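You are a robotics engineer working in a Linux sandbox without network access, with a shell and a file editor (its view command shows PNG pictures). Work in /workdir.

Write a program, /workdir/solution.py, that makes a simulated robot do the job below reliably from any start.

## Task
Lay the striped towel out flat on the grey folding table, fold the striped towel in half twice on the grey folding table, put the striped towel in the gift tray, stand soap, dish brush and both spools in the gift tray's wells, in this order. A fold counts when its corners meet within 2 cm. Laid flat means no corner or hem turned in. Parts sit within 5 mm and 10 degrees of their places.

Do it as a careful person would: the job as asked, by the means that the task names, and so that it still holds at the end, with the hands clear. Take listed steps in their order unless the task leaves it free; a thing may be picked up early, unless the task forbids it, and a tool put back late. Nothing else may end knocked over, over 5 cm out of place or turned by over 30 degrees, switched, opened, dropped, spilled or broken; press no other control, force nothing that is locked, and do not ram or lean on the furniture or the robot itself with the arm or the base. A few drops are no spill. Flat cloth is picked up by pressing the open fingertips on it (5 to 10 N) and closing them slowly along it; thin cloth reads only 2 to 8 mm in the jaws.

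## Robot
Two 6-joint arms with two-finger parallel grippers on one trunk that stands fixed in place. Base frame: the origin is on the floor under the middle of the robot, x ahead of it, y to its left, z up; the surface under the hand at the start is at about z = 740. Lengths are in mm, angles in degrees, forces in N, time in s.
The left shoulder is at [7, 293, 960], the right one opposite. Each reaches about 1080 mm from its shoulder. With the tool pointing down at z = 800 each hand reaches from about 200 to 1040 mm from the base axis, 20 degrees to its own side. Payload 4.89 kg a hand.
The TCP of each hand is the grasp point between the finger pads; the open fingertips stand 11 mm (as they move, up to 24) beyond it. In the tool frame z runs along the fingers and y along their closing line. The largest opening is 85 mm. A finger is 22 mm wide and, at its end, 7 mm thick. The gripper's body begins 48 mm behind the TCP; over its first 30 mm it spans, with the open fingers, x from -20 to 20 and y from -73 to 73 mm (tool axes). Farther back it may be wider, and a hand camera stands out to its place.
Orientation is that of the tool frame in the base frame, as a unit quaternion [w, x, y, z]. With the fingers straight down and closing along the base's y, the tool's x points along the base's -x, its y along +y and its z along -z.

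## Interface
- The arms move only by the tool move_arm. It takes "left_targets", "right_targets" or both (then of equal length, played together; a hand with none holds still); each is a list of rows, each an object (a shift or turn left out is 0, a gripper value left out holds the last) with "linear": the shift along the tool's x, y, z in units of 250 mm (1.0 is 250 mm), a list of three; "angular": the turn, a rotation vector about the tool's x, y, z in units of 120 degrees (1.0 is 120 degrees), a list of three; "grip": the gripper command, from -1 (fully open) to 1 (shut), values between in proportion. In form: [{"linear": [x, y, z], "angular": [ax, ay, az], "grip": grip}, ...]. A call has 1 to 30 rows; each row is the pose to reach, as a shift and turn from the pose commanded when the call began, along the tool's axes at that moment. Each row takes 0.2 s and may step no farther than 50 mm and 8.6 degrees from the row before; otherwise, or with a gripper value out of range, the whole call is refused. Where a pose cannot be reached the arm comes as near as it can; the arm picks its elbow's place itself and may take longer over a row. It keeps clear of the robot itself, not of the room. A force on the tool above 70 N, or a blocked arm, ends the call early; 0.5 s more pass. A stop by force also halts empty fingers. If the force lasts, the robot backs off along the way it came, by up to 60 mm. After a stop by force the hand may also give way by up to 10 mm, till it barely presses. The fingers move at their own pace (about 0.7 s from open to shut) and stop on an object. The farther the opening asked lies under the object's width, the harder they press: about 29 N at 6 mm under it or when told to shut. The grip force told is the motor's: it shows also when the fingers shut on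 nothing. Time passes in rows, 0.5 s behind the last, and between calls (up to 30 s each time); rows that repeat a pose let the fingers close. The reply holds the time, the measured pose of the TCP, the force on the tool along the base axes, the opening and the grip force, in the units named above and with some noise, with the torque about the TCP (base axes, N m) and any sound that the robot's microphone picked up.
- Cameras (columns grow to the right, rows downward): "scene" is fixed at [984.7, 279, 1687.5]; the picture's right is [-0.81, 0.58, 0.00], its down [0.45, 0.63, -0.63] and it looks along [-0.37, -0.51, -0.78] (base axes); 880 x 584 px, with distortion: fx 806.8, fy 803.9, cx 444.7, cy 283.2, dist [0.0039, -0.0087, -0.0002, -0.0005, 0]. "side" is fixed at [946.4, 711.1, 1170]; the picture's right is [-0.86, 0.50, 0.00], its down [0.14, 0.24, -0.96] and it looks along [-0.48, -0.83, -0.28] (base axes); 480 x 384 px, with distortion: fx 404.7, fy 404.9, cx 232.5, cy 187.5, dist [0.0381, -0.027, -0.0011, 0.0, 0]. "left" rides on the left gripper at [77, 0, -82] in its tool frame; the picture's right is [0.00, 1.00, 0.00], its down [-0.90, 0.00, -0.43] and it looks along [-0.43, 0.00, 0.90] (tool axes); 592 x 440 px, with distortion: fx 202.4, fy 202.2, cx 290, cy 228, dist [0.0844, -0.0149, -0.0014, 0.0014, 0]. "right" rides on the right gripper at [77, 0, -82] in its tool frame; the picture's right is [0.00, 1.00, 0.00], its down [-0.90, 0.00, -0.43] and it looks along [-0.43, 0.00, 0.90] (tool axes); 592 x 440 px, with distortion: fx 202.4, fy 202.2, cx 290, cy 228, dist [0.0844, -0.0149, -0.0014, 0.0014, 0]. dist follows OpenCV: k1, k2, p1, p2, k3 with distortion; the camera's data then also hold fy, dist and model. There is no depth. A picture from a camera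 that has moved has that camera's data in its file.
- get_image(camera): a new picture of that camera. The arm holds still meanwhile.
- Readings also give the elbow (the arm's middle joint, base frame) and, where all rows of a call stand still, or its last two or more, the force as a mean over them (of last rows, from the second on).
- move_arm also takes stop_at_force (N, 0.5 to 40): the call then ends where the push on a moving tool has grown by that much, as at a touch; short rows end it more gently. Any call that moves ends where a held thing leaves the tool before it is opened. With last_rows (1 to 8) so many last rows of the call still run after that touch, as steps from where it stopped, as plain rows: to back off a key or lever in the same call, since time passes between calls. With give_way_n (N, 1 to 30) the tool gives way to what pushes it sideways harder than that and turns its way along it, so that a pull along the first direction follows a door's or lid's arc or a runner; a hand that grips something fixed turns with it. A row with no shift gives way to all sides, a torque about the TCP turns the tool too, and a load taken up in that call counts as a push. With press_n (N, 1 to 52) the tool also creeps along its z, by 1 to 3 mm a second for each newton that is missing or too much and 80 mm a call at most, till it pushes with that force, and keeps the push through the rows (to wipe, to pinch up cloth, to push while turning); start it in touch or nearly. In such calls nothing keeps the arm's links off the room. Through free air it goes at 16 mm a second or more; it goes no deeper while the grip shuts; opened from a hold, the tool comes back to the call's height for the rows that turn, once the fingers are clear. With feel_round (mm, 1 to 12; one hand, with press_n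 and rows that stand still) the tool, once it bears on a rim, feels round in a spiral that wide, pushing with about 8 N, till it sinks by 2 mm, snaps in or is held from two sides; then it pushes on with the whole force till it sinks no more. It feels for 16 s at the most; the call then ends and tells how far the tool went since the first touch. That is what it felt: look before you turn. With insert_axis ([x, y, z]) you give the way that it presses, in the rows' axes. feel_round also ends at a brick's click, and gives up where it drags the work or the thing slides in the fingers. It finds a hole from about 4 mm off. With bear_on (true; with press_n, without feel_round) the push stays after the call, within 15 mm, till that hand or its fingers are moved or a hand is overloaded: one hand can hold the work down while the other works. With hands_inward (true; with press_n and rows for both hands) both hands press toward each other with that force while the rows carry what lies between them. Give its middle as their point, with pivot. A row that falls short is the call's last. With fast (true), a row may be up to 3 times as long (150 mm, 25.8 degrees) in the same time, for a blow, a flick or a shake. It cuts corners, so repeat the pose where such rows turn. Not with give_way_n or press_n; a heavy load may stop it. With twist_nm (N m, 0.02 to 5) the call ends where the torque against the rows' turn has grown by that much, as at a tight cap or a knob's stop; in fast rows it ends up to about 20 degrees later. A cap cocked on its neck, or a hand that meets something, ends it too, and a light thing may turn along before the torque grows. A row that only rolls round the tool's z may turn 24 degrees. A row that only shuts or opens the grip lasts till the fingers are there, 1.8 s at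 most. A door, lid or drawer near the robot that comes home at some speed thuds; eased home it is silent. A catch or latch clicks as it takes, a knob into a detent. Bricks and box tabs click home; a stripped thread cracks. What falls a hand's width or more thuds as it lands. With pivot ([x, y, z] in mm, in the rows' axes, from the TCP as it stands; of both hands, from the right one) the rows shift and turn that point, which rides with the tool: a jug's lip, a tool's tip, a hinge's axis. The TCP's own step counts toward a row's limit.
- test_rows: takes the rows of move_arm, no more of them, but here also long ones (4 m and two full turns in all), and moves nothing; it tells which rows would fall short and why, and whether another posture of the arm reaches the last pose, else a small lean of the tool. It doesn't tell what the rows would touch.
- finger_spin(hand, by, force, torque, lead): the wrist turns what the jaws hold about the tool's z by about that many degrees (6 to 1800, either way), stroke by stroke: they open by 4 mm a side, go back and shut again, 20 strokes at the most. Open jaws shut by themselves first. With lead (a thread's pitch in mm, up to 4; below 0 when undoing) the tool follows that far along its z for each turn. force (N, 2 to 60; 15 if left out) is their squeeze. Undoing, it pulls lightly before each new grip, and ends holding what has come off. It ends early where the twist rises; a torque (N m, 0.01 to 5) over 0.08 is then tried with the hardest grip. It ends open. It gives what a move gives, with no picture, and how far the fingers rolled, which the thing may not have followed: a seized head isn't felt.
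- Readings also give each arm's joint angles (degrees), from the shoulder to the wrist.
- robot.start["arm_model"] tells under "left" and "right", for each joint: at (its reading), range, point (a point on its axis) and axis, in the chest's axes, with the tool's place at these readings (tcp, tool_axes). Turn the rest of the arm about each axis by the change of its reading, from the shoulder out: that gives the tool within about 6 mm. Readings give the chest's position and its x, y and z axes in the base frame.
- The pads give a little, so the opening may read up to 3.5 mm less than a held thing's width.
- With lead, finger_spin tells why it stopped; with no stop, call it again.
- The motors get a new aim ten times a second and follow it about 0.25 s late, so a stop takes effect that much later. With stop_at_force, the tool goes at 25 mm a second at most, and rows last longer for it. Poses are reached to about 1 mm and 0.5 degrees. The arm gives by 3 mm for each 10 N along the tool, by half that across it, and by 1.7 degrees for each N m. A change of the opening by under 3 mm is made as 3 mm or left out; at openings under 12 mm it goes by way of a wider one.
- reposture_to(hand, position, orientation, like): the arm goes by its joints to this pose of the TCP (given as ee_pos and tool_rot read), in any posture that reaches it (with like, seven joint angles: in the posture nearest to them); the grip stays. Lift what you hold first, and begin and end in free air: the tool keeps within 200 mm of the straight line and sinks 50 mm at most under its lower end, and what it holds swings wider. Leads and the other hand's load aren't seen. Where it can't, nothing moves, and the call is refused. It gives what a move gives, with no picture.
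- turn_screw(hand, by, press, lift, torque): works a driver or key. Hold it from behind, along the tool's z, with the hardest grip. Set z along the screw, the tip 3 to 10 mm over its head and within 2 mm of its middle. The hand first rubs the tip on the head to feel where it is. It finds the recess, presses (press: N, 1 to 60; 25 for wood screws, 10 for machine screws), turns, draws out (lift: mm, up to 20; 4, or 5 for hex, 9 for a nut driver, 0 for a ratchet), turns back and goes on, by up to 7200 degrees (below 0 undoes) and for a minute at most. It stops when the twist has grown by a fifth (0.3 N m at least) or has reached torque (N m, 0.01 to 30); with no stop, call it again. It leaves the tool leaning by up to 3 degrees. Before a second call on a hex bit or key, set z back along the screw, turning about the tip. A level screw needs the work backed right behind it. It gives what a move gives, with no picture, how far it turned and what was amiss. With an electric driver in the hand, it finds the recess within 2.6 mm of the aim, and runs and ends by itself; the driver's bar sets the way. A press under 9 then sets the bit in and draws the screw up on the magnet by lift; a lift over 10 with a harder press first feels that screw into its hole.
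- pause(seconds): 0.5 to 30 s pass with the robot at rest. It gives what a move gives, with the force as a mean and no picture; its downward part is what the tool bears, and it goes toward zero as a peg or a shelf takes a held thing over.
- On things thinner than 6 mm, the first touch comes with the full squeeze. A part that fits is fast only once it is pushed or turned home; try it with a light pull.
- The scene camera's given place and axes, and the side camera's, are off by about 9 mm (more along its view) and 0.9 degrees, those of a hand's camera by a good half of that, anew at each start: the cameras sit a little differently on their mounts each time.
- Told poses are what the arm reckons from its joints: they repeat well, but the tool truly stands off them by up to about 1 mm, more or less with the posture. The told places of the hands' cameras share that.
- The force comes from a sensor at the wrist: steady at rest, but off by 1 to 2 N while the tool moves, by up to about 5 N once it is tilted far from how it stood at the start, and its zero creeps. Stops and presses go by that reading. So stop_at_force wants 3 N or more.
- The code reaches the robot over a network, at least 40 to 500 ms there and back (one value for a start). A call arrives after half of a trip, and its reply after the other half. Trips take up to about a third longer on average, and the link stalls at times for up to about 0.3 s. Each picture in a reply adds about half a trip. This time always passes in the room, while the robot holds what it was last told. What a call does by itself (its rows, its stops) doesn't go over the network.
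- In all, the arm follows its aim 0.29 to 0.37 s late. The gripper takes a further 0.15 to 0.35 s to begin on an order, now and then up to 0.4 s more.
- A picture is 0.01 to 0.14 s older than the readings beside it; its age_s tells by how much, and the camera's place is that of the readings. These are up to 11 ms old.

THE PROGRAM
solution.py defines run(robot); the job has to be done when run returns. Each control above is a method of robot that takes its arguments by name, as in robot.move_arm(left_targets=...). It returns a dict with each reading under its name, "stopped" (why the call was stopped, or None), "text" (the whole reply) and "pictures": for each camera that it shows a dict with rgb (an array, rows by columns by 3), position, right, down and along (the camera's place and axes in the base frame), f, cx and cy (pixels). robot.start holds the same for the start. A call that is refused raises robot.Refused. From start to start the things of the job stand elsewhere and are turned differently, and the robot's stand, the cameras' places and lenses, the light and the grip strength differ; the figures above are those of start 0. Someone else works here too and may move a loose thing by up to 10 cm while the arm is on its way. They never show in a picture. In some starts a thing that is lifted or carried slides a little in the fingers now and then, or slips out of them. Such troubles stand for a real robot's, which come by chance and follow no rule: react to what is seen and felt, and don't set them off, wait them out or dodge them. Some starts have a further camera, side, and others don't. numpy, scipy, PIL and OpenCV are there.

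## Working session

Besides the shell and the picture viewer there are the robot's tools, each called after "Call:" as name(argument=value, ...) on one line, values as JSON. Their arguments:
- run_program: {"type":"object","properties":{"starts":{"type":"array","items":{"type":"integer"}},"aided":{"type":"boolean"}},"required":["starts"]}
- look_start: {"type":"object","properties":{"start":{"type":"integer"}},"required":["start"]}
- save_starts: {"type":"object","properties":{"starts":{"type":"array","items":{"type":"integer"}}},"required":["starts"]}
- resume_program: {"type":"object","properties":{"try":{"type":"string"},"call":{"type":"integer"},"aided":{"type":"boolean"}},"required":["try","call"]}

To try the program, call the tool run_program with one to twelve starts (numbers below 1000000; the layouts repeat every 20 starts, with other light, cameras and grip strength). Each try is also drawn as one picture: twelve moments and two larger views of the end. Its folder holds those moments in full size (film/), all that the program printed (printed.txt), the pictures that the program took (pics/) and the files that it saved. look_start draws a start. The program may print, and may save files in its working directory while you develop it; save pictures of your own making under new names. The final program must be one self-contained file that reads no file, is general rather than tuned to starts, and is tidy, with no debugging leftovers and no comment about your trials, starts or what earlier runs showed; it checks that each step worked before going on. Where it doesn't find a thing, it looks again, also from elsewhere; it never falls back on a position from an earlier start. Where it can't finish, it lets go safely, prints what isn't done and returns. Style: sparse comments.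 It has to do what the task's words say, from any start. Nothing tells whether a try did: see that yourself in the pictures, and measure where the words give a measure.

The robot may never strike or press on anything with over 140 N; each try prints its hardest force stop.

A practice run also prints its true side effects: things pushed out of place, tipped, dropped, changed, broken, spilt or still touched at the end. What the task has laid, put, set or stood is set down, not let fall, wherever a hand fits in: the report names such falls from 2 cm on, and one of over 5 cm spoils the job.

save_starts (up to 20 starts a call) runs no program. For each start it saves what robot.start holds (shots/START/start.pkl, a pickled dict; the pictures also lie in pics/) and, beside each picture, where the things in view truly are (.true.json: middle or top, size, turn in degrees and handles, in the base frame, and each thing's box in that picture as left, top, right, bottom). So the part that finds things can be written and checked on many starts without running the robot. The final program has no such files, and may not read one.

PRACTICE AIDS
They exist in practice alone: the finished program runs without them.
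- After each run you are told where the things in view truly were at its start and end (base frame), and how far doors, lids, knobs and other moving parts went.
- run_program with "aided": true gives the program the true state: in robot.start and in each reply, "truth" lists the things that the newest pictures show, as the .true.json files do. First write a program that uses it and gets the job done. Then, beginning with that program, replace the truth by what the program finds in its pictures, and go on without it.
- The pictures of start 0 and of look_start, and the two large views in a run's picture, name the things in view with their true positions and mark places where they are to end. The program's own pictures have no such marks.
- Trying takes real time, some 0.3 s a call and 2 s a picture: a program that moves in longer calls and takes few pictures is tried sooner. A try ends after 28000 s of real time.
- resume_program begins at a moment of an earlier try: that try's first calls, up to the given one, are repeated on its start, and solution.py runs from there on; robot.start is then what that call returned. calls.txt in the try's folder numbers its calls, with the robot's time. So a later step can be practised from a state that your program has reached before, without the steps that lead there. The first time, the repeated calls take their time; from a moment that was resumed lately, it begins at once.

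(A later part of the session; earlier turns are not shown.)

```bash
cd /workdir; wc -l src/*.py dev/debug.py; cat src/10_base.py src/20_rig.py src/30_camera.py src/40_tray.py
```

```text
   57 src/10_base.py
  215 src/20_rig.py
   75 src/30_camera.py
   72 src/40_tray.py
  206 src/50_towel.py
  391 src/60_job.py
   87 dev/debug.py
 1103 total
"""Flatten and fold the striped towel, lay it in the gift tray and stand the four parts in the wells."""
from itertools import combinations, permutations, product

import cv2
import numpy as np
from scipy import ndimage
from scipy.optimize import least_squares
from scipy.spatial.transform import Rotation

HANDS = ("left", "right")
SIDE = {"left": 1, "right": -1}
X, Y, Z = np.eye(3)
TABLE = 740.0


class Trouble(Exception):
    pass


def vec(*values):
    return np.array(values, float)


def unit(v):
    return np.asarray(v, float) / (np.linalg.norm(v) + 1e-12)


def length(v):
    return float(np.linalg.norm(v))


def at_height(p, z):
    return vec(p[0], p[1], z)


def heading(deg):
    return vec(np.cos(np.radians(deg)), np.sin(np.radians(deg)))


def bearing(v):
    return float(np.degrees(np.arctan2(v[1], v[0])))


def wrap(deg):
    return (deg + 180) % 360 - 180


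def turn(axis, deg):
    x, y, z = unit(axis)
    K = np.array([[0, -z, y], [z, 0, -x], [-y, x, 0]])
    return np.eye(3) + np.sin(np.radians(deg)) * K + (1 - np.cos(np.radians(deg))) * K @ K


def down(yaw=0.0):
    return turn(Z, yaw) @ np.diag([-1.0, 1.0, -1.0])


def pose(p, yaw=0.0, lean=(0, 0), opening=np.nan):
    """TCP, yaw, the way and angle by which the wrist leans off the vertical, and the opening (nan keeps it)."""
    return vec(*p, yaw, lean[0], lean[1], opening)


def moved(base, by=(0, 0, 0), opening=np.nan):
    return vec(*(base[:3] + by), *base[3:6], opening)


def axes_of(p):
    return turn((-p[5], p[4], 0), np.hypot(p[4], p[5])) @ down(p[3])


def tip_reach(opening):
    """How far the fingertips stand beyond the TCP."""
    return np.sqrt(57 ** 2 - (opening / 2 - 5) ** 2) - 32.3


class Arm:
    JOINTS = [0, 1, 3, 4, 5, 6]

    def __init__(self, start, hand):
        model, chest, axes = start["arm_model"][hand], np.array(start["chest position"]), np.array(start["chest axes"])
        self.zero = np.array(model["at"])[self.JOINTS]
        self.range = np.array(model["range"])[self.JOINTS]
        self.point = chest + np.array(model["point"])[self.JOINTS] @ axes
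        self.axis = np.array([unit(a) for a in np.array(model["axis"])[self.JOINTS] @ axes])
        self.tcp = chest + np.array(model["tcp"]) @ axes
        self.tool = (np.array(model["tool_axes"]) @ axes).T

    def forward(self, q):
        R, t, points, axes = np.eye(3), np.zeros(3), [], []
        for p, a, angle in zip(self.point, self.axis, q - self.zero):
            points.append(R @ p + t)
            axes.append(R @ a)
            S = turn(a, angle)
            R, t = R @ S, R @ (p - S @ p) + t
        return R @ self.tcp + t, R @ self.tool, np.array(points), np.array(axes)

    def solve(self, target, q):
        R = axes_of(target)
        for _ in range(25):
            tcp, tool, points, axes = self.forward(q)
            error = np.r_[target[:3] - tcp, 200 * Rotation.from_matrix(R @ tool.T).as_rotvec()]
            if length(error) < 1:
                inside = np.all((q > self.range[:, 0] + 3) & (q < self.range[:, 1] - 3))
                return q if inside and q[2] > 17 and abs(np.sin(np.radians(q[4]))) > 0.25 else None
            J = np.r_[np.cross(axes, tcp - points).T, 200 * axes.T]
            step = np.degrees(np.linalg.solve(J.T @ J + 20 * np.eye(6), J.T @ error))
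            q = q + step * min(1, 23 / np.abs(step).max())

    def spheres(self, q, opening):
        """Spheres (x, y, z, radius) round the arm and hand; the last eight are the fingertips."""
        tcp, tool, (_, shoulder, elbow, wrist1, wrist2, _), _ = self.forward(q)
        out, head, tip = unit(wrist1 - wrist2), tcp - 242 * tool[:, 2], tip_reach(opening)
        links = [(shoulder, elbow - 131 * out, 62), (elbow - 131 * out, elbow + 15 * out, 62), (elbow, wrist1, 48),
                 (wrist1 + 15 * out, wrist2, 46), (wrist2 - 20 * unit(head - wrist2), head, 46)]
        hand = [((0, 0, -265), (0, 0, -100), 44), ((40, 0, -105), (80, 0, -90), 27), ((-45, 0, -105), (-45, 0, -65), 27)]
        hand += [((0, s * 35, -70), (0, s * (opening / 2 + 14), -35), 19) for s in (-1, 1)]
        hand += [((0, s * (opening / 2 + 4), tip - 32), (0, s * (opening / 2 + 1), tip - 10), 11) for s in (-1, 1)]
        links += [(tcp + tool @ a, tcp + tool @ b, r) for a, b, r in hand]
        return np.vstack([np.c_[np.linspace(a, b, n), np.full(n, r)] for a, b, r in links
                          for n in [2 + int(length(b - a) / r / 0.7)]])


def gap(a, b):
    return (np.linalg.norm(a[:, None, :3] - b[None, :, :3], axis=2) - a[:, None, 3] - b[None, :, 3]).min()


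def interpolate(start, legs, pace, angle):
    """Rows of poses along straight legs; each leg maps hands to poses."""
    rows, now = [], dict(start)
    for leg in legs:
        goal = {h: np.where(np.isnan(leg[h]), now[h], leg[h]) if h in leg else now[h] for h in HANDS}
        steps = max(max(length(d[:3]) / pace, length(d[3:6]) / angle) for d in (goal[h] - now[h] for h in HANDS))
        n = max(1, int(np.ceil(steps - 1e-3)))
        rows += [{h: np.r_[now[h][:6] + i / n * (goal[h] - now[h])[:6], goal[h][6]] for h in HANDS} for i in range(1, n + 1)]
        now = goal
    return rows


class Rig:
    """Moves the hands by absolute poses, plans clear ways and takes pictures."""

    HOME = {"left": pose((400, 420, 1020)), "right": pose((400, -330, 1020))}

    def __init__(self, robot):
        self.robot, self.state = robot, robot.start
        self.arms = {h: Arm(robot.start, h) for h in HANDS}
        self.mounts = {h: np.zeros(6) for h in HANDS}
        self.aim, self.sunk = {}, {h: 0.0 for h in HANDS}
        for h in HANDS:
            self.aim[h] = pose((0, 0, 0), opening=self.width(h) if self.width(h) > 12 else 0)
            self.sync(h)
        self.back = np.inf
        self.wall = min((s[:, 1] - s[:, 3]).min() for s in [self.arms["right"].spheres(self.joints("right"), 85)]) - 20

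    def at(self, hand):
        return np.array(self.state[hand + "_ee_pos"], float)

    def axes(self, hand):
        return Rotation.from_quat(np.roll(self.state[hand + "_tool_rot"], -1)).as_matrix()

    def width(self, hand):
        return self.state[hand + "_gripper_width"]

    def force(self, hand):
        return np.array(self.state[hand + "_force"], float)

    def joints(self, hand):
        return np.array(self.state[hand + "_joint angles"], float)[Arm.JOINTS]

    def commanded(self, hand):
        return self.at(hand) + self.sunk[hand] * self.axes(hand)[:, 2]

    def sync(self, hand):
        R, old = self.axes(hand), self.aim[hand]
        lean = -unit(R[:2, 2]) * np.degrees(np.arccos(np.clip(-R[2, 2], -1, 1)))
        yaw = bearing((turn((lean[1], -lean[0], 0), length(lean)) @ R)[:, 1]) - 90
        self.aim[hand] = pose(self.commanded(hand), old[3] + wrap(yaw - old[3]), lean, old[6])

    def move(self, *legs, pace=45.0, hold=0, **options):
        """Runs the legs; returns why the robot stopped early, if it did."""
        hands = [h for h in HANDS if any(h in leg for leg in legs)]
        rows = interpolate(self.aim, legs, pace, 7.5)
        rows += rows[-1:] * hold
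        for chunk in np.array_split(rows, -(-len(rows) // 30)):
            targets = {}
            for h in hands:
                p, R = self.commanded(h), self.axes(h)
                targets[h + "_targets"] = [
                    {"linear": (R.T @ (row[h][:3] - p) / 250).tolist(),
                     "angular": (np.degrees(Rotation.from_matrix(R.T @ axes_of(row[h])).as_rotvec()) / 120).tolist(),
                     "grip": float(np.clip(1 - row[h][6] / 42.5, -1, 1))} for row in chunk]
            self.state = self.robot.move_arm(**targets, **options)
            stopped = self.state["stopped"]
            for h in hands:
                self.aim[h], self.sunk[h] = chunk[-1][h], 0.3 * options.get("press_n", 0)
                off = length(self.at(h) - self.aim[h][:3]) > 8 or np.trace(self.axes(h).T @ axes_of(self.aim[h])) < 2.995
                if off or stopped or "press_n" in options:
                    self.sync(h)
                if off and not stopped and "press_n" not in options:
                    stopped = "fell short"
            if stopped:
                return stopped

    def must(self, *legs, **options):
        stopped = self.move(*legs, **options)
        if stopped:
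            raise Trouble(f"a move ended early ({stopped})")

    def grip(self, **openings):
        self.move({h: moved(self.aim[h], opening=w) for h, w in openings.items()})

    def clearance(self, *legs, things=None, enough=-np.inf, skip=0):
        """The least room along the legs, leaving out the first `skip` of them; -inf if out of reach."""
        q, now, least = {h: self.joints(h) for h in HANDS}, self.aim, np.inf
        bodies = {h: self.arms[h].spheres(q[h], now[h][6]) for h in HANDS}
        for k, leg in enumerate(legs):
            rows = interpolate(now, [leg], *((250, 50) if k < skip else (50, 16)))
            for row in rows:
                for h in leg:
                    q[h] = self.arms[h].solve(row[h], q[h])
                    if q[h] is None:
                        return -np.inf
                    if k >= skip or row is rows[-1]:
                        bodies[h] = self.arms[h].spheres(q[h], row[h][6])
                if k >= skip or (row is rows[-1] and k == skip - 1):
                    both = np.vstack([bodies[h] for h in leg])
                    least = min(least, gap(*bodies.values()), (both[:, 1] - both[:, 3]).min() - self.wall, self.back - (both[:, 0] + both[:, 3]).max(),
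                                *((bodies[h][:-8, 2] - bodies[h][:-8, 3]).min() - TABLE + 8 for h in leg),
                                np.inf if things is None else gap(both, things) + 8)
                    if least < enough:
                        return least
            now = rows[-1]
        return least

    def travel(self, floor=TABLE + 130, **goals):
        """Takes hands to poses by a way that is clear, over the height `floor`; the other hand makes room if need be."""
        def raised(p):
            return moved(p, Z * max(0, floor - p[2]))

        ends = {h: raised(p) for h, p in goals.items()}
        rise = {h: raised(self.aim[h]) for h in HANDS if self.aim[h][2] < floor - 5}
        for h in ends:
            ends[h][6] = goals[h][6]
        singles = [{h: p} for h, p in ends.items()]
        away = {h: self.HOME[h] for h in HANDS if h not in goals}
        routes = [[ends], singles, singles[::-1], [{**away, **ends}], [away, ends], [self.HOME, ends],
                  *([{h: self.HOME[h]}, self.HOME, *order] for h in HANDS for order in (singles, singles[::-1]))]
        sink = {h: p for h, p in goals.items() if p[2] < floor}
        for need in (25, 8, 0):
            for route in routes:
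                legs = [leg for leg in (*route, sink) if leg]
                if self.clearance(*([rise] if rise else []), *legs, enough=need, skip=bool(rise)) >= need:
                    return self.must(*([rise] if rise else []), *legs)
        raise Trouble("no clear way for the hands")

    def view_pose(self, hand, target, distance, yaw=0.0, lean=(0, 0)):
        """A pose from which the target shows in the part of the picture that the fingers leave free."""
        R = axes_of(pose(target, yaw, lean))
        return pose(target - R @ (distance * unit((-0.15, 0, 1)) + vec(77, 0, -82)), yaw, lean, 85)

    def look(self, hand):
        return View(self.robot.get_image(camera=hand)["pictures"][hand], hand, self.mounts, self.width(hand))

    def look_at(self, target, options):
        """A view of the target by the first of the options (hand, distance, yaw, lean) that has room."""
        for hand, *how in options:
            goal, other = self.view_pose(hand, target, *how), HANDS[hand == "left"]
            if self.clearance({hand: goal, other: self.HOME[other]}, skip=1) > 15:
                self.travel(**{hand: goal})
                return self.look(hand)


class View:
    """A hand camera's picture, with the pose corrected by the estimated error of its mount."""

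    def __init__(self, picture, hand, mounts, opening=85.0):
        self.picture, self.hand, self.mounts = picture, hand, mounts
        self.rgb = np.asarray(picture["rgb"])
        self.K = np.array([[picture["f"], 0, picture["cx"]], [0, picture["fy"], picture["cy"]], [0, 0, 1]], float)
        self.dist = np.array(picture["dist"], float)
        self.log = np.log(self.rgb.astype(np.float32) + 8)
        self.free = np.zeros(self.rgb.shape[:2], np.uint8)
        self.free[2:-2, 2:-2] = 1
        inner, outer = 0.9 * opening - 22, 0.9 * opening + 62
        for s in (-1, 1):
            outline = [(inner, 0), (outer - 18, 0), (outer + 25, 55), (330, 130), (330, 230), (0, 230), (0, 95), (inner + 15, 95)]
            cv2.fillPoly(self.free, [np.int32([(picture["cx"] + s * u, picture["cy"] + 8 + v) for u, v in outline])], 0)

    def pose(self, error=None):
        error = self.mounts[self.hand] if error is None else error
        axes = np.array([self.picture[k] for k in ("right", "down", "along")], float).T
        return np.array(self.picture["position"], float) + axes @ error[:3], axes @ Rotation.from_rotvec(np.radians(error[3:])).as_matrix()

    def project(self, points, error=None):
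        position, axes = self.pose(error)
        d = (np.asarray(points, float) - position) @ axes
        x, y = (d[..., i] / np.maximum(d[..., 2], 1e-3) for i in (0, 1))
        k1, k2, p1, p2, k3 = self.dist
        r2 = np.minimum(x * x + y * y, 4.5)
        s = 1 + r2 * (k1 + r2 * (k2 + r2 * k3))
        u, v = x * s + 2 * p1 * x * y + p2 * (r2 + 2 * x * x), y * s + p1 * (r2 + 2 * y * y) + 2 * p2 * x * y
        return np.stack([self.K[0, 2] + self.K[0, 0] * u, self.K[1, 2] + self.K[1, 1] * v], -1)

    def sample(self, image, points):
        uv = np.clip(self.project(points), -9, 9999).astype(np.float32)
        values = cv2.remap(image, uv[..., 0], uv[..., 1], cv2.INTER_LINEAR)
        return values, cv2.remap(self.free, uv[..., 0], uv[..., 1], cv2.INTER_NEAREST) > 0


class Grid:
    """A level raster over the table: rows run along x, columns along y."""

    def __init__(self, centre, half, step):
        self.step = step
        self.origin = np.asarray(centre[:2], float) - half
        self.shape = tuple((2 * np.broadcast_to(half, 2) / step).astype(int) + 1)

    def xy(self, cells):
        return self.origin + self.step * np.asarray(cells, float)

    def cell(self, xy):
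        return (np.asarray(xy, float)[..., :2] - self.origin) / self.step

    def points(self, z):
        xy = self.xy(np.moveaxis(np.indices(self.shape), 0, -1))
        return np.dstack([xy, np.full(self.shape, z)])


def find_edges(view, image, points, normals, reach):
    """Pixels near the given points where the image rises most steeply along the normals."""
    uv = view.project(points)
    way = view.project(points + normals) - uv
    offsets = np.linspace(-reach, reach, 33)
    offsets = np.r_[2 * offsets[0] - offsets[1], offsets, 2 * offsets[-1] - offsets[-2]]
    values, seen = view.sample(image, points[:, None] + offsets[:, None] * normals[:, None])
    slope = (values[:, 2:] - values[:, :-2]) / (offsets[2] - offsets[0])
    slope = ndimage.gaussian_filter1d(slope, 1.5, axis=1, mode="nearest")
    best = (slope * np.exp(-0.5 * (offsets[1:-1] / reach) ** 2)).argmax(1).clip(1, 31)
    before, peak, after = (slope[np.arange(len(best)), best + i] for i in (-1, 0, 1))
    shift = offsets[best + 1] + (offsets[1] - offsets[0]) * np.clip((before - after) / np.minimum(before - 2 * peak + after, -1e-9) / 2, -1, 1)
    along = view.project(points + np.cross(normals, Z)) - uv
    across = along[:, ::-1] * (1, -1) / (np.linalg.norm(along, axis=1)[:, None] + 1e-9)
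    steep = peak / (np.abs((way * across).sum(1)) + 1e-9)
    valid = seen.all(1) & (best > 1) & (best < 31)
    return view.project(points + shift[:, None] * normals), across, np.where(valid, steep, 0), seen.all(1)


class Tray:
    """The gift tray; in its own frame the wells lie along the +x side, the largest at +y."""

    PLATE, RIM, FLOOR = TABLE + 19, TABLE + 23, TABLE + 5
    BAY = vec(-33.7, 0), vec(86, 119)
    WELLS = [(vec(89, y), r) for y, r in ((85.6, 28), (15.7, 23.5), (-44.2, 17.5), (-96, 17.5))]

    def __init__(self, x, y, yaw):
        self.place, self.turn = vec(x, y, yaw), turn(Z, yaw)

    def world(self, points):
        return np.asarray(points, float) @ self.turn.T + at_height(self.place, 0)

    def local(self, points):
        return (np.asarray(points, float)[..., :2] - self.place[:2]) @ self.turn[:2, :2]

    def distance(self, points):
        return np.linalg.norm(np.maximum(np.abs(self.local(points)) - 126, 0), axis=-1)

    def well(self, index):
        return self.world(at_height(self.WELLS[index][0], self.PLATE))

    @classmethod
    def edges(cls):
        """Points on the upper edges of the wells and the bay, and the ways to their brighter side."""
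        ring = np.array([at_height(heading(a), 0) for a in range(0, 360, 12)])
        points, normals = [at_height(c, cls.PLATE) + r * ring for c, r in cls.WELLS], [ring] * 4
        middle, half = (at_height(v, 0) for v in cls.BAY)
        for normal, z in ((X, cls.PLATE), (-X, cls.RIM), (Y, cls.RIM), (-Y, cls.RIM)):
            points.append(middle + z * Z + half * (normal + np.linspace(-0.88, 0.88, 22)[:, None] * np.cross(normal, Z)))
            normals.append(np.tile(normal, (22, 1)))
        return np.vstack(points), np.vstack(normals)

    def refine(self, views, mounts=None, reaches=(16, 10, 6, 3, 2.5)):
        """The tray fitted to the views, and the share of its edges found; given `mounts`, these are fitted too."""
        points, normals = self.edges()
        images = [cv2.GaussianBlur(v.log.mean(2), (0, 0), 0.7) for v in views]
        x = np.concatenate([self.place] + [mounts[h] for h in HANDS if mounts])
        prior = 0.3 / np.tile([4, 4, 6, 0.5, 0.5, 0.5], 2)[:len(x) - 3]

        def misses(x):
            errors, world = dict(zip(HANDS, x[3:].reshape(-1, 6))), Tray(*x[:3]).world(points)
            return np.concatenate([x[3:] * prior] + [
                ((v.project(world, errors.get(v.hand)) - uv) * across).sum(1) * np.minimum(steep / 0.08, 1) * (steep > 0.02)
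                for v, (uv, across, steep, _) in zip(views, found)])

        for reach in reaches:
            tray = Tray(*x[:3])
            found = [find_edges(v, image, tray.world(points), normals @ tray.turn.T, reach) for v, image in zip(views, images)]
            x = least_squares(misses, x, loss="cauchy", f_scale=reach / 8, max_nfev=15, x_scale=([5, 5, 1] + [5, 5, 5, 1, 1, 1] * 2)[:len(x)]).x
            if mounts:
                mounts.update(zip(HANDS, x[3:].reshape(2, 6)))
        hits = (np.abs(misses(x)[len(prior):]) < 1) & (np.concatenate([f[2] for f in found]) > 0.02)
        return Tray(*x[:3]), hits.sum() / max(sum(f[3].sum() for f in found), 90)

    @classmethod
    def sight(cls, view):
        """Finds the tray in one view as a wooden square with the right edges."""
        grid = Grid(view.pose()[0] * (0, 1, 0) + 650 * X, vec(480, 620), 6)
        colour, seen = view.sample(view.log, grid.points(cls.PLATE))
        wood, seen = np.clip(colour[..., 0] - colour[..., 2], 0, 0.8) * seen, seen.astype(np.float32)
        cells, best = np.moveaxis(np.indices((71, 71)) - 35, 0, -1) * grid.step, (-1, None, 0)
        for yaw in range(-45, 45, 5):
            size = np.abs(cells @ turn(Z, yaw)[:2, :2]).max(2)
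            kernels = [np.float32(k / k.sum()) for k in (size < 122, (size > 130) & (size < 150))]
            (inner, shown), (outer, round_shown) = ([cv2.filter2D(m, -1, k, borderType=cv2.BORDER_CONSTANT) for m in (wood, seen)] for k in kernels)
            score = (inner / np.maximum(shown, 0.6) - outer / np.maximum(round_shown, 0.01)) * (round_shown > 0.4)
            if score.max() > best[0]:
                best = score.max(), grid.xy(np.unravel_index(score.argmax(), score.shape)), yaw
        return max((cls(*best[1], best[2] + k).refine([view]) for k in (0, 90, 180, -90)), key=lambda fit: fit[1])
```

```bash
cd /workdir; cat src/50_towel.py
```

```text
LONG, WIDE = 392.0, 263.0
BANDS = [(0, 9)] + [(a + 63.4 * k, b + 63.4 * k) for k in range(4) for a, b in ((23, 32), (40.5, 44.5))] + [(254.5, 263)]


def stripes(v):
    """How blue the towel is at v mm from the hem that has the wide stripe next to it."""
    return sum(np.clip(0.5 + np.minimum(v - a, b - v) / 3, 0, 1) for a, b in BANDS)


def disc(radius):
    return cv2.getStructuringElement(cv2.MORPH_ELLIPSE, (2 * int(radius) + 1,) * 2)


class Corner:
    """A corner of the towel: `along` runs down its hem, `inward` across the stripes; `hem` tells the two hems apart."""

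    def __init__(self, xy, along, inward, hem=None, score=0.0):
        self.xy, self.along, self.inward, self.hem, self.score = xy, along, inward, hem, score
        self.whole = False

    def at(self, u, v):
        return self.xy + np.multiply.outer(u, self.along) + np.multiply.outer(v, self.inward)


class Cloth:
    """The towel as the views show it from above."""

    def __init__(self, views, centre, half, keep_out=None, step=1.5, level=TABLE + 2):
        self.grid = grid = Grid(centre, half, step)
        points = grid.points(level)
        colour, detail, best = np.zeros((*grid.shape, 3), np.float32), np.zeros(grid.shape), np.zeros(grid.shape)
        for view in views:
            values, seen = view.sample(view.log, points)
            seen = cv2.erode(np.uint8(seen), disc(7 / step)) > 0
            if seen.any():
                values -= np.median(values[seen], axis=0)
                grey = values[..., :2].mean(2)
                fine = cv2.GaussianBlur(np.abs(cv2.GaussianBlur(grey, (0, 0), 0.9 / step) - cv2.GaussianBlur(grey, (0, 0), 2.2 / step)), (0, 0), 2 / step)
                nearness = seen / np.linalg.norm(points - view.pose()[0], axis=2)
                better = nearness > best
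                colour[better], best[better] = values[better], nearness[better]
                detail[better] = fine[better] / (np.percentile(fine[seen], 25) + 1e-3)
        self.seen, self.colour = best > 0, colour
        usable = self.seen if keep_out is None else self.seen & ~keep_out(points)
        tint = cv2.GaussianBlur(colour[..., 2] - colour[..., 0], (0, 0), 0.8 / step)
        ground = cv2.blur(cv2.morphologyEx(np.maximum(tint, -0.1), cv2.MORPH_OPEN, disc(12 / step)), (9, 9))
        blue = (tint - np.minimum(ground, 0.2)) * (colour[..., 2] > -1.3)
        full = np.clip(0.8 * cv2.dilate(blue, disc(15 / step)), 0.3, 0.9)
        blue = np.clip((blue - 0.06) / (full - 0.06), 0, 1) * usable
        lines = cv2.morphologyEx(np.uint8(blue > 0.55), cv2.MORPH_OPEN, np.ones((2, 2)))
        lines &= np.uint8(ndimage.binary_dilation(cv2.erode(lines, disc(14 / step)), iterations=int(30 / step)) == 0)
        labels, count = ndimage.label(cv2.dilate(lines, disc(26 / step)))
        near = labels == 1 + np.argmax(ndimage.sum(lines, labels, range(1, count + 1))) if count else labels > 0
        self.blue, self.lines = blue * near, lines * near
        outline = (detail > 3.5) & (cv2.dilate(np.uint8(near), disc(22 / step)) > 0) & usable
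        body = ndimage.binary_fill_holes(cv2.morphologyEx(np.uint8(outline), cv2.MORPH_CLOSE, disc(6 / step)))
        body = cv2.dilate(cv2.erode(np.uint8(body), disc(12 / step)), disc(6 / step))
        labels, _ = ndimage.label(body | cv2.morphologyEx(self.lines, cv2.MORPH_CLOSE, disc(9 / step)))
        self.mask = ndimage.binary_fill_holes(np.isin(labels, labels[self.lines > 0]))
        self.points = grid.xy(np.argwhere(self.mask))
        self.area = len(self.points) * step ** 2
        rim = cv2.dilate(np.uint8(self.mask), disc(6 / step)) > 0
        self.whole = self.area > 4000 and self.seen[rim].all() and not (rim[[0, -1]].any() or rim[:, [0, -1]].any())

    def value(self, image, xy):
        return ndimage.map_coordinates(np.float32(image), np.moveaxis(self.grid.cell(xy), -1, 0), order=1)

    def corners(self):
        """Corners that lie open, best first, found by the pattern of stripe ends."""
        def pattern(u, v, hem):
            return np.clip(0.5 + u / 3, 0, 1) * stripes(WIDE - v if hem else v)

        def likeness(x, hem, flip):
            corner = Corner(x[:2], x[4] * heading(x[2]), x[5] * flip * heading(x[2] + 90 + x[3]), hem)
            return corner, self.value(smooth, corner.at(u, v)).ravel()

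        if not self.lines.any():
            return []
        rows, columns = (slice(max(i.min() - 12, 0), i.max() + 12, 2) for i in np.nonzero(self.lines))
        smooth = cv2.GaussianBlur(np.float32(self.blue), (0, 0), 1 / self.grid.step)
        coarse = cv2.GaussianBlur(smooth, (0, 0), 1.5 / self.grid.step)[rows, columns]
        cells = np.moveaxis(np.indices((49, 49)) - 24, 0, -1) * 2 * self.grid.step
        seeds = []
        for flip, angle in product((1, -1), range(0, 360, 10)):
            u, v = cells @ heading(angle), cells @ heading(angle + 90) * flip
            inside = np.float32((u > -14) & (u < 34) & (v > -14) & (v < 54))
            total, square = (cv2.filter2D(m, -1, inside, borderType=cv2.BORDER_CONSTANT) for m in (coarse, coarse ** 2))
            spread = np.sqrt(np.maximum(square - total ** 2 / inside.sum(), 0) + 3)
            for hem in (0, 1):
                kernel = pattern(u, v, hem) * inside
                kernel = np.float32(unit(kernel - kernel.sum() / inside.sum() * inside))
                score = cv2.filter2D(coarse, -1, kernel, borderType=cv2.BORDER_CONSTANT) / spread
                for i, j in np.argwhere((score == cv2.dilate(score, np.ones((9, 9)))) & (score > 0.5)):
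                    seeds.append((score[i, j], self.grid.xy((rows.start + 2 * i, columns.start + 2 * j)), angle, hem, flip))
        u, v = np.meshgrid(np.arange(-14, 34, 2.0), np.arange(-14, 54, 1.5))
        found, tried = [], []
        for _, xy, angle, hem, flip in sorted(seeds, key=lambda s: -s[0]):
            if len(tried) < 40 and not any(length(xy - t[0]) < 14 and abs(wrap(angle - t[1])) < 25 and t[2:] == (hem, flip) for t in tried):
                tried.append((xy, angle, hem, flip))
                wanted = pattern(u, v, hem).ravel()
                x = least_squares(lambda x: np.r_[likeness(np.r_[x[:4], 1, x[4]], hem, flip)[1] - wanted, x[3] / 15, (x[4] - 1) * 12],
                                  vec(*xy, angle, 0, 1), x_scale=(1, 1, 2, 2, 0.02), diff_step=None, max_nfev=12).x
                corner, seen = likeness(np.r_[x[:4], 1, x[4]], hem, flip)
                beyond = self.value(self.mask, corner.at(u, v)[(u < -7) | (v < -7)]).mean()
                corner.score = unit(seen - seen.mean()) @ unit(wanted - wanted.mean()) - abs(x[3]) / 300 - 0.08 * beyond
                corner.whole = corner.score > 0.88 and self.value(self.blue, corner.at(*np.mgrid[2:9, 2:7])).mean() > 0.7
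                corner.inward = unit(corner.inward)
                found.append(corner)
        found.sort(key=lambda c: -c.score)
        return [c for i, c in enumerate(found) if all(length(c.xy - d.xy) > 25 for d in found[:i])]

    def hem_end(self, corner):
        """Follows the hem from a corner; gives the place where it ends and how long it was."""
        p, angle, trail = corner.at(12, 4.5), bearing(corner.along), []
        side = np.sign(corner.along[0] * corner.inward[1] - corner.along[1] * corner.inward[0])
        ahead, turns = np.arange(4, 17, 3)[:, None], np.arange(-24, 25, 4)
        while len(trail) < (LONG - 12) / 6:
            fits = []
            for t in turns:
                line, across = p + ahead * heading(angle + t), heading(angle + t + 90)
                middle = np.mean([self.value(self.blue, line + k * across) for k in (-2, 0, 2)])
                fits.append((middle - 0.25 * self.value(self.blue, line + 10 * side * across).mean() - abs(t) / 250, t, middle))
            _, t, middle = max(fits)
            if middle < 0.35:
                break
            p, angle = p + 6 * heading(angle + t), angle + 0.6 * t
            trail.append(p)
        if len(trail) < 10:
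            return None, 0
        along = unit(trail[-10] - trail[-2])
        inward = side * vec(along[1], -along[0])
        return Corner(trail[-1] - 4.5 * inward - 6 * along, along, inward, corner.hem), 18 + 6 * len(trail)

    def tips(self):
        """The points of the outline that stick out, the sharpest first."""
        mask = np.float32(self.mask)
        around = disc(45 / self.grid.step).astype(np.float32)
        crowd = cv2.filter2D(mask, -1, around / around.sum(), borderType=cv2.BORDER_CONSTANT)
        edge = np.argwhere(self.mask & (cv2.erode(np.uint8(self.mask), disc(1)) == 0))
        xy, blue = self.grid.xy(edge), cv2.dilate(self.lines, disc(5 / self.grid.step))
        far = np.linalg.norm(xy - self.points.mean(0), axis=1)
        tips = []
        for i in np.argsort(crowd[tuple(edge.T)] - 0.25 * far / far.max() - 0.05 * blue[tuple(edge.T)]):
            if len(tips) < 6 and all(length(xy[i] - t) > 70 for t in tips):
                tips.append(xy[i])
        return tips

    def spot(self, tip, opening, way=None):
        """The place and closing line nearest the tip at which both fingertips come down on cloth."""
        near = self.points[np.linalg.norm(self.points - tip, axis=1) < 75][::3]
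        best = (np.inf, None, None)
        for angle in range(0, 180, 15) if len(near) else ():
            d, across = heading(angle), heading(angle + 90)
            pads = [np.mean([self.value(self.mask, near + s * (opening / 2 + 8) * d + k * across) for k in (-9, -4, 0, 4, 9)], axis=0) for s in (-1, 1)]
            cost = np.linalg.norm(near - tip, axis=1) + 60 * (1 - np.minimum(*pads)) + 1000 * (np.minimum(*pads) < 0.55)
            cost += 0 if way is None else 30 * (1 - abs(d @ way))
            if cost.min() < min(best[0], 1000):
                best = cost.min(), near[cost.argmin()], d if way is None or d @ way > 0 else -d
        return best[1:]

    def sheet(self):
        """Where the four corners belong, a hem's pair first, if the towel lies nearly open with its stripes along y."""
        if self.area < 0.78 * LONG * WIDE:
            return None
        pack = Pack(self)
        u = (pack.low[0] + pack.high[0]) / 2
        hems, fits = np.transpose([pack.hem(u + k, WIDE - 8, 55) for k in (-90, 0, 90)])
        if abs(pack.high[0] - pack.low[0] - LONG) < 45 and abs(pack.along[0]) < 0.35 and fits.min() > 0.62 and np.ptp(hems) < 20:
            return pack.at(u + LONG / 2 * vec(-1, 1, 1, -1), hems.mean() - WIDE * vec(0, 0, 1, 1))


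class Pack:
    """The folded towel, measured along its stripes (u, which grows with y) and across them (v, which grows with x)."""

    def __init__(self, cloth):
        def sharpness(angle):
            counts = np.bincount(np.int32(xy @ heading(angle - 90) + 2000))
            return (ndimage.gaussian_filter1d(np.float32(counts), 1.5) ** 2).sum()

        self.cloth, xy = cloth, cloth.grid.xy(np.argwhere(cloth.lines))
        angle = max(range(0, 180, 2), key=sharpness)
        angle = max(angle + np.arange(-2, 2, 0.25), key=sharpness)
        self.along, self.across = heading(angle), heading(angle - 90)
        self.uv = np.c_[xy @ self.along, xy @ self.across]
        self.low, self.high = np.percentile(self.uv, (0.3, 99.7), axis=0)

    def at(self, u, v):
        return np.multiply.outer(u, self.along) + np.multiply.outer(v, self.across)

    def extent(self, axis, at, half=12):
        """The outermost blue along an axis, in the strip at a place on the other axis."""
        strip = self.uv[np.abs(self.uv[:, 1 - axis] - at) < half, axis]
        return np.percentile(strip, (0.5, 99.5)) if len(strip) else vec(0, 0)

    def hem(self, u, reach, beyond=5):
        """Where the top layer's far hem lies in the strip at u, told by its stripes up to `reach` from it, and how well they fit."""
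        v = np.arange(self.high[1] - reach - 40, self.high[1] + beyond, 0.5)
        profile = self.cloth.value(self.cloth.blue, self.at(u + np.arange(-12, 13, 2.0)[:, None] + 0 * v, v)).mean(0)
        fits = []
        for hem, flip in product(self.high[1] + np.arange(-40, beyond, 0.5), (0, 1)):
            inside = (hem - v > 2) & (hem - v < reach)
            wanted, seen = stripes(np.abs(flip * WIDE - (hem - v[inside]))), profile[inside]
            fits.append((unit(seen - seen.mean()) @ unit(wanted - wanted.mean()), hem))
        return max(fits)[::-1]
```

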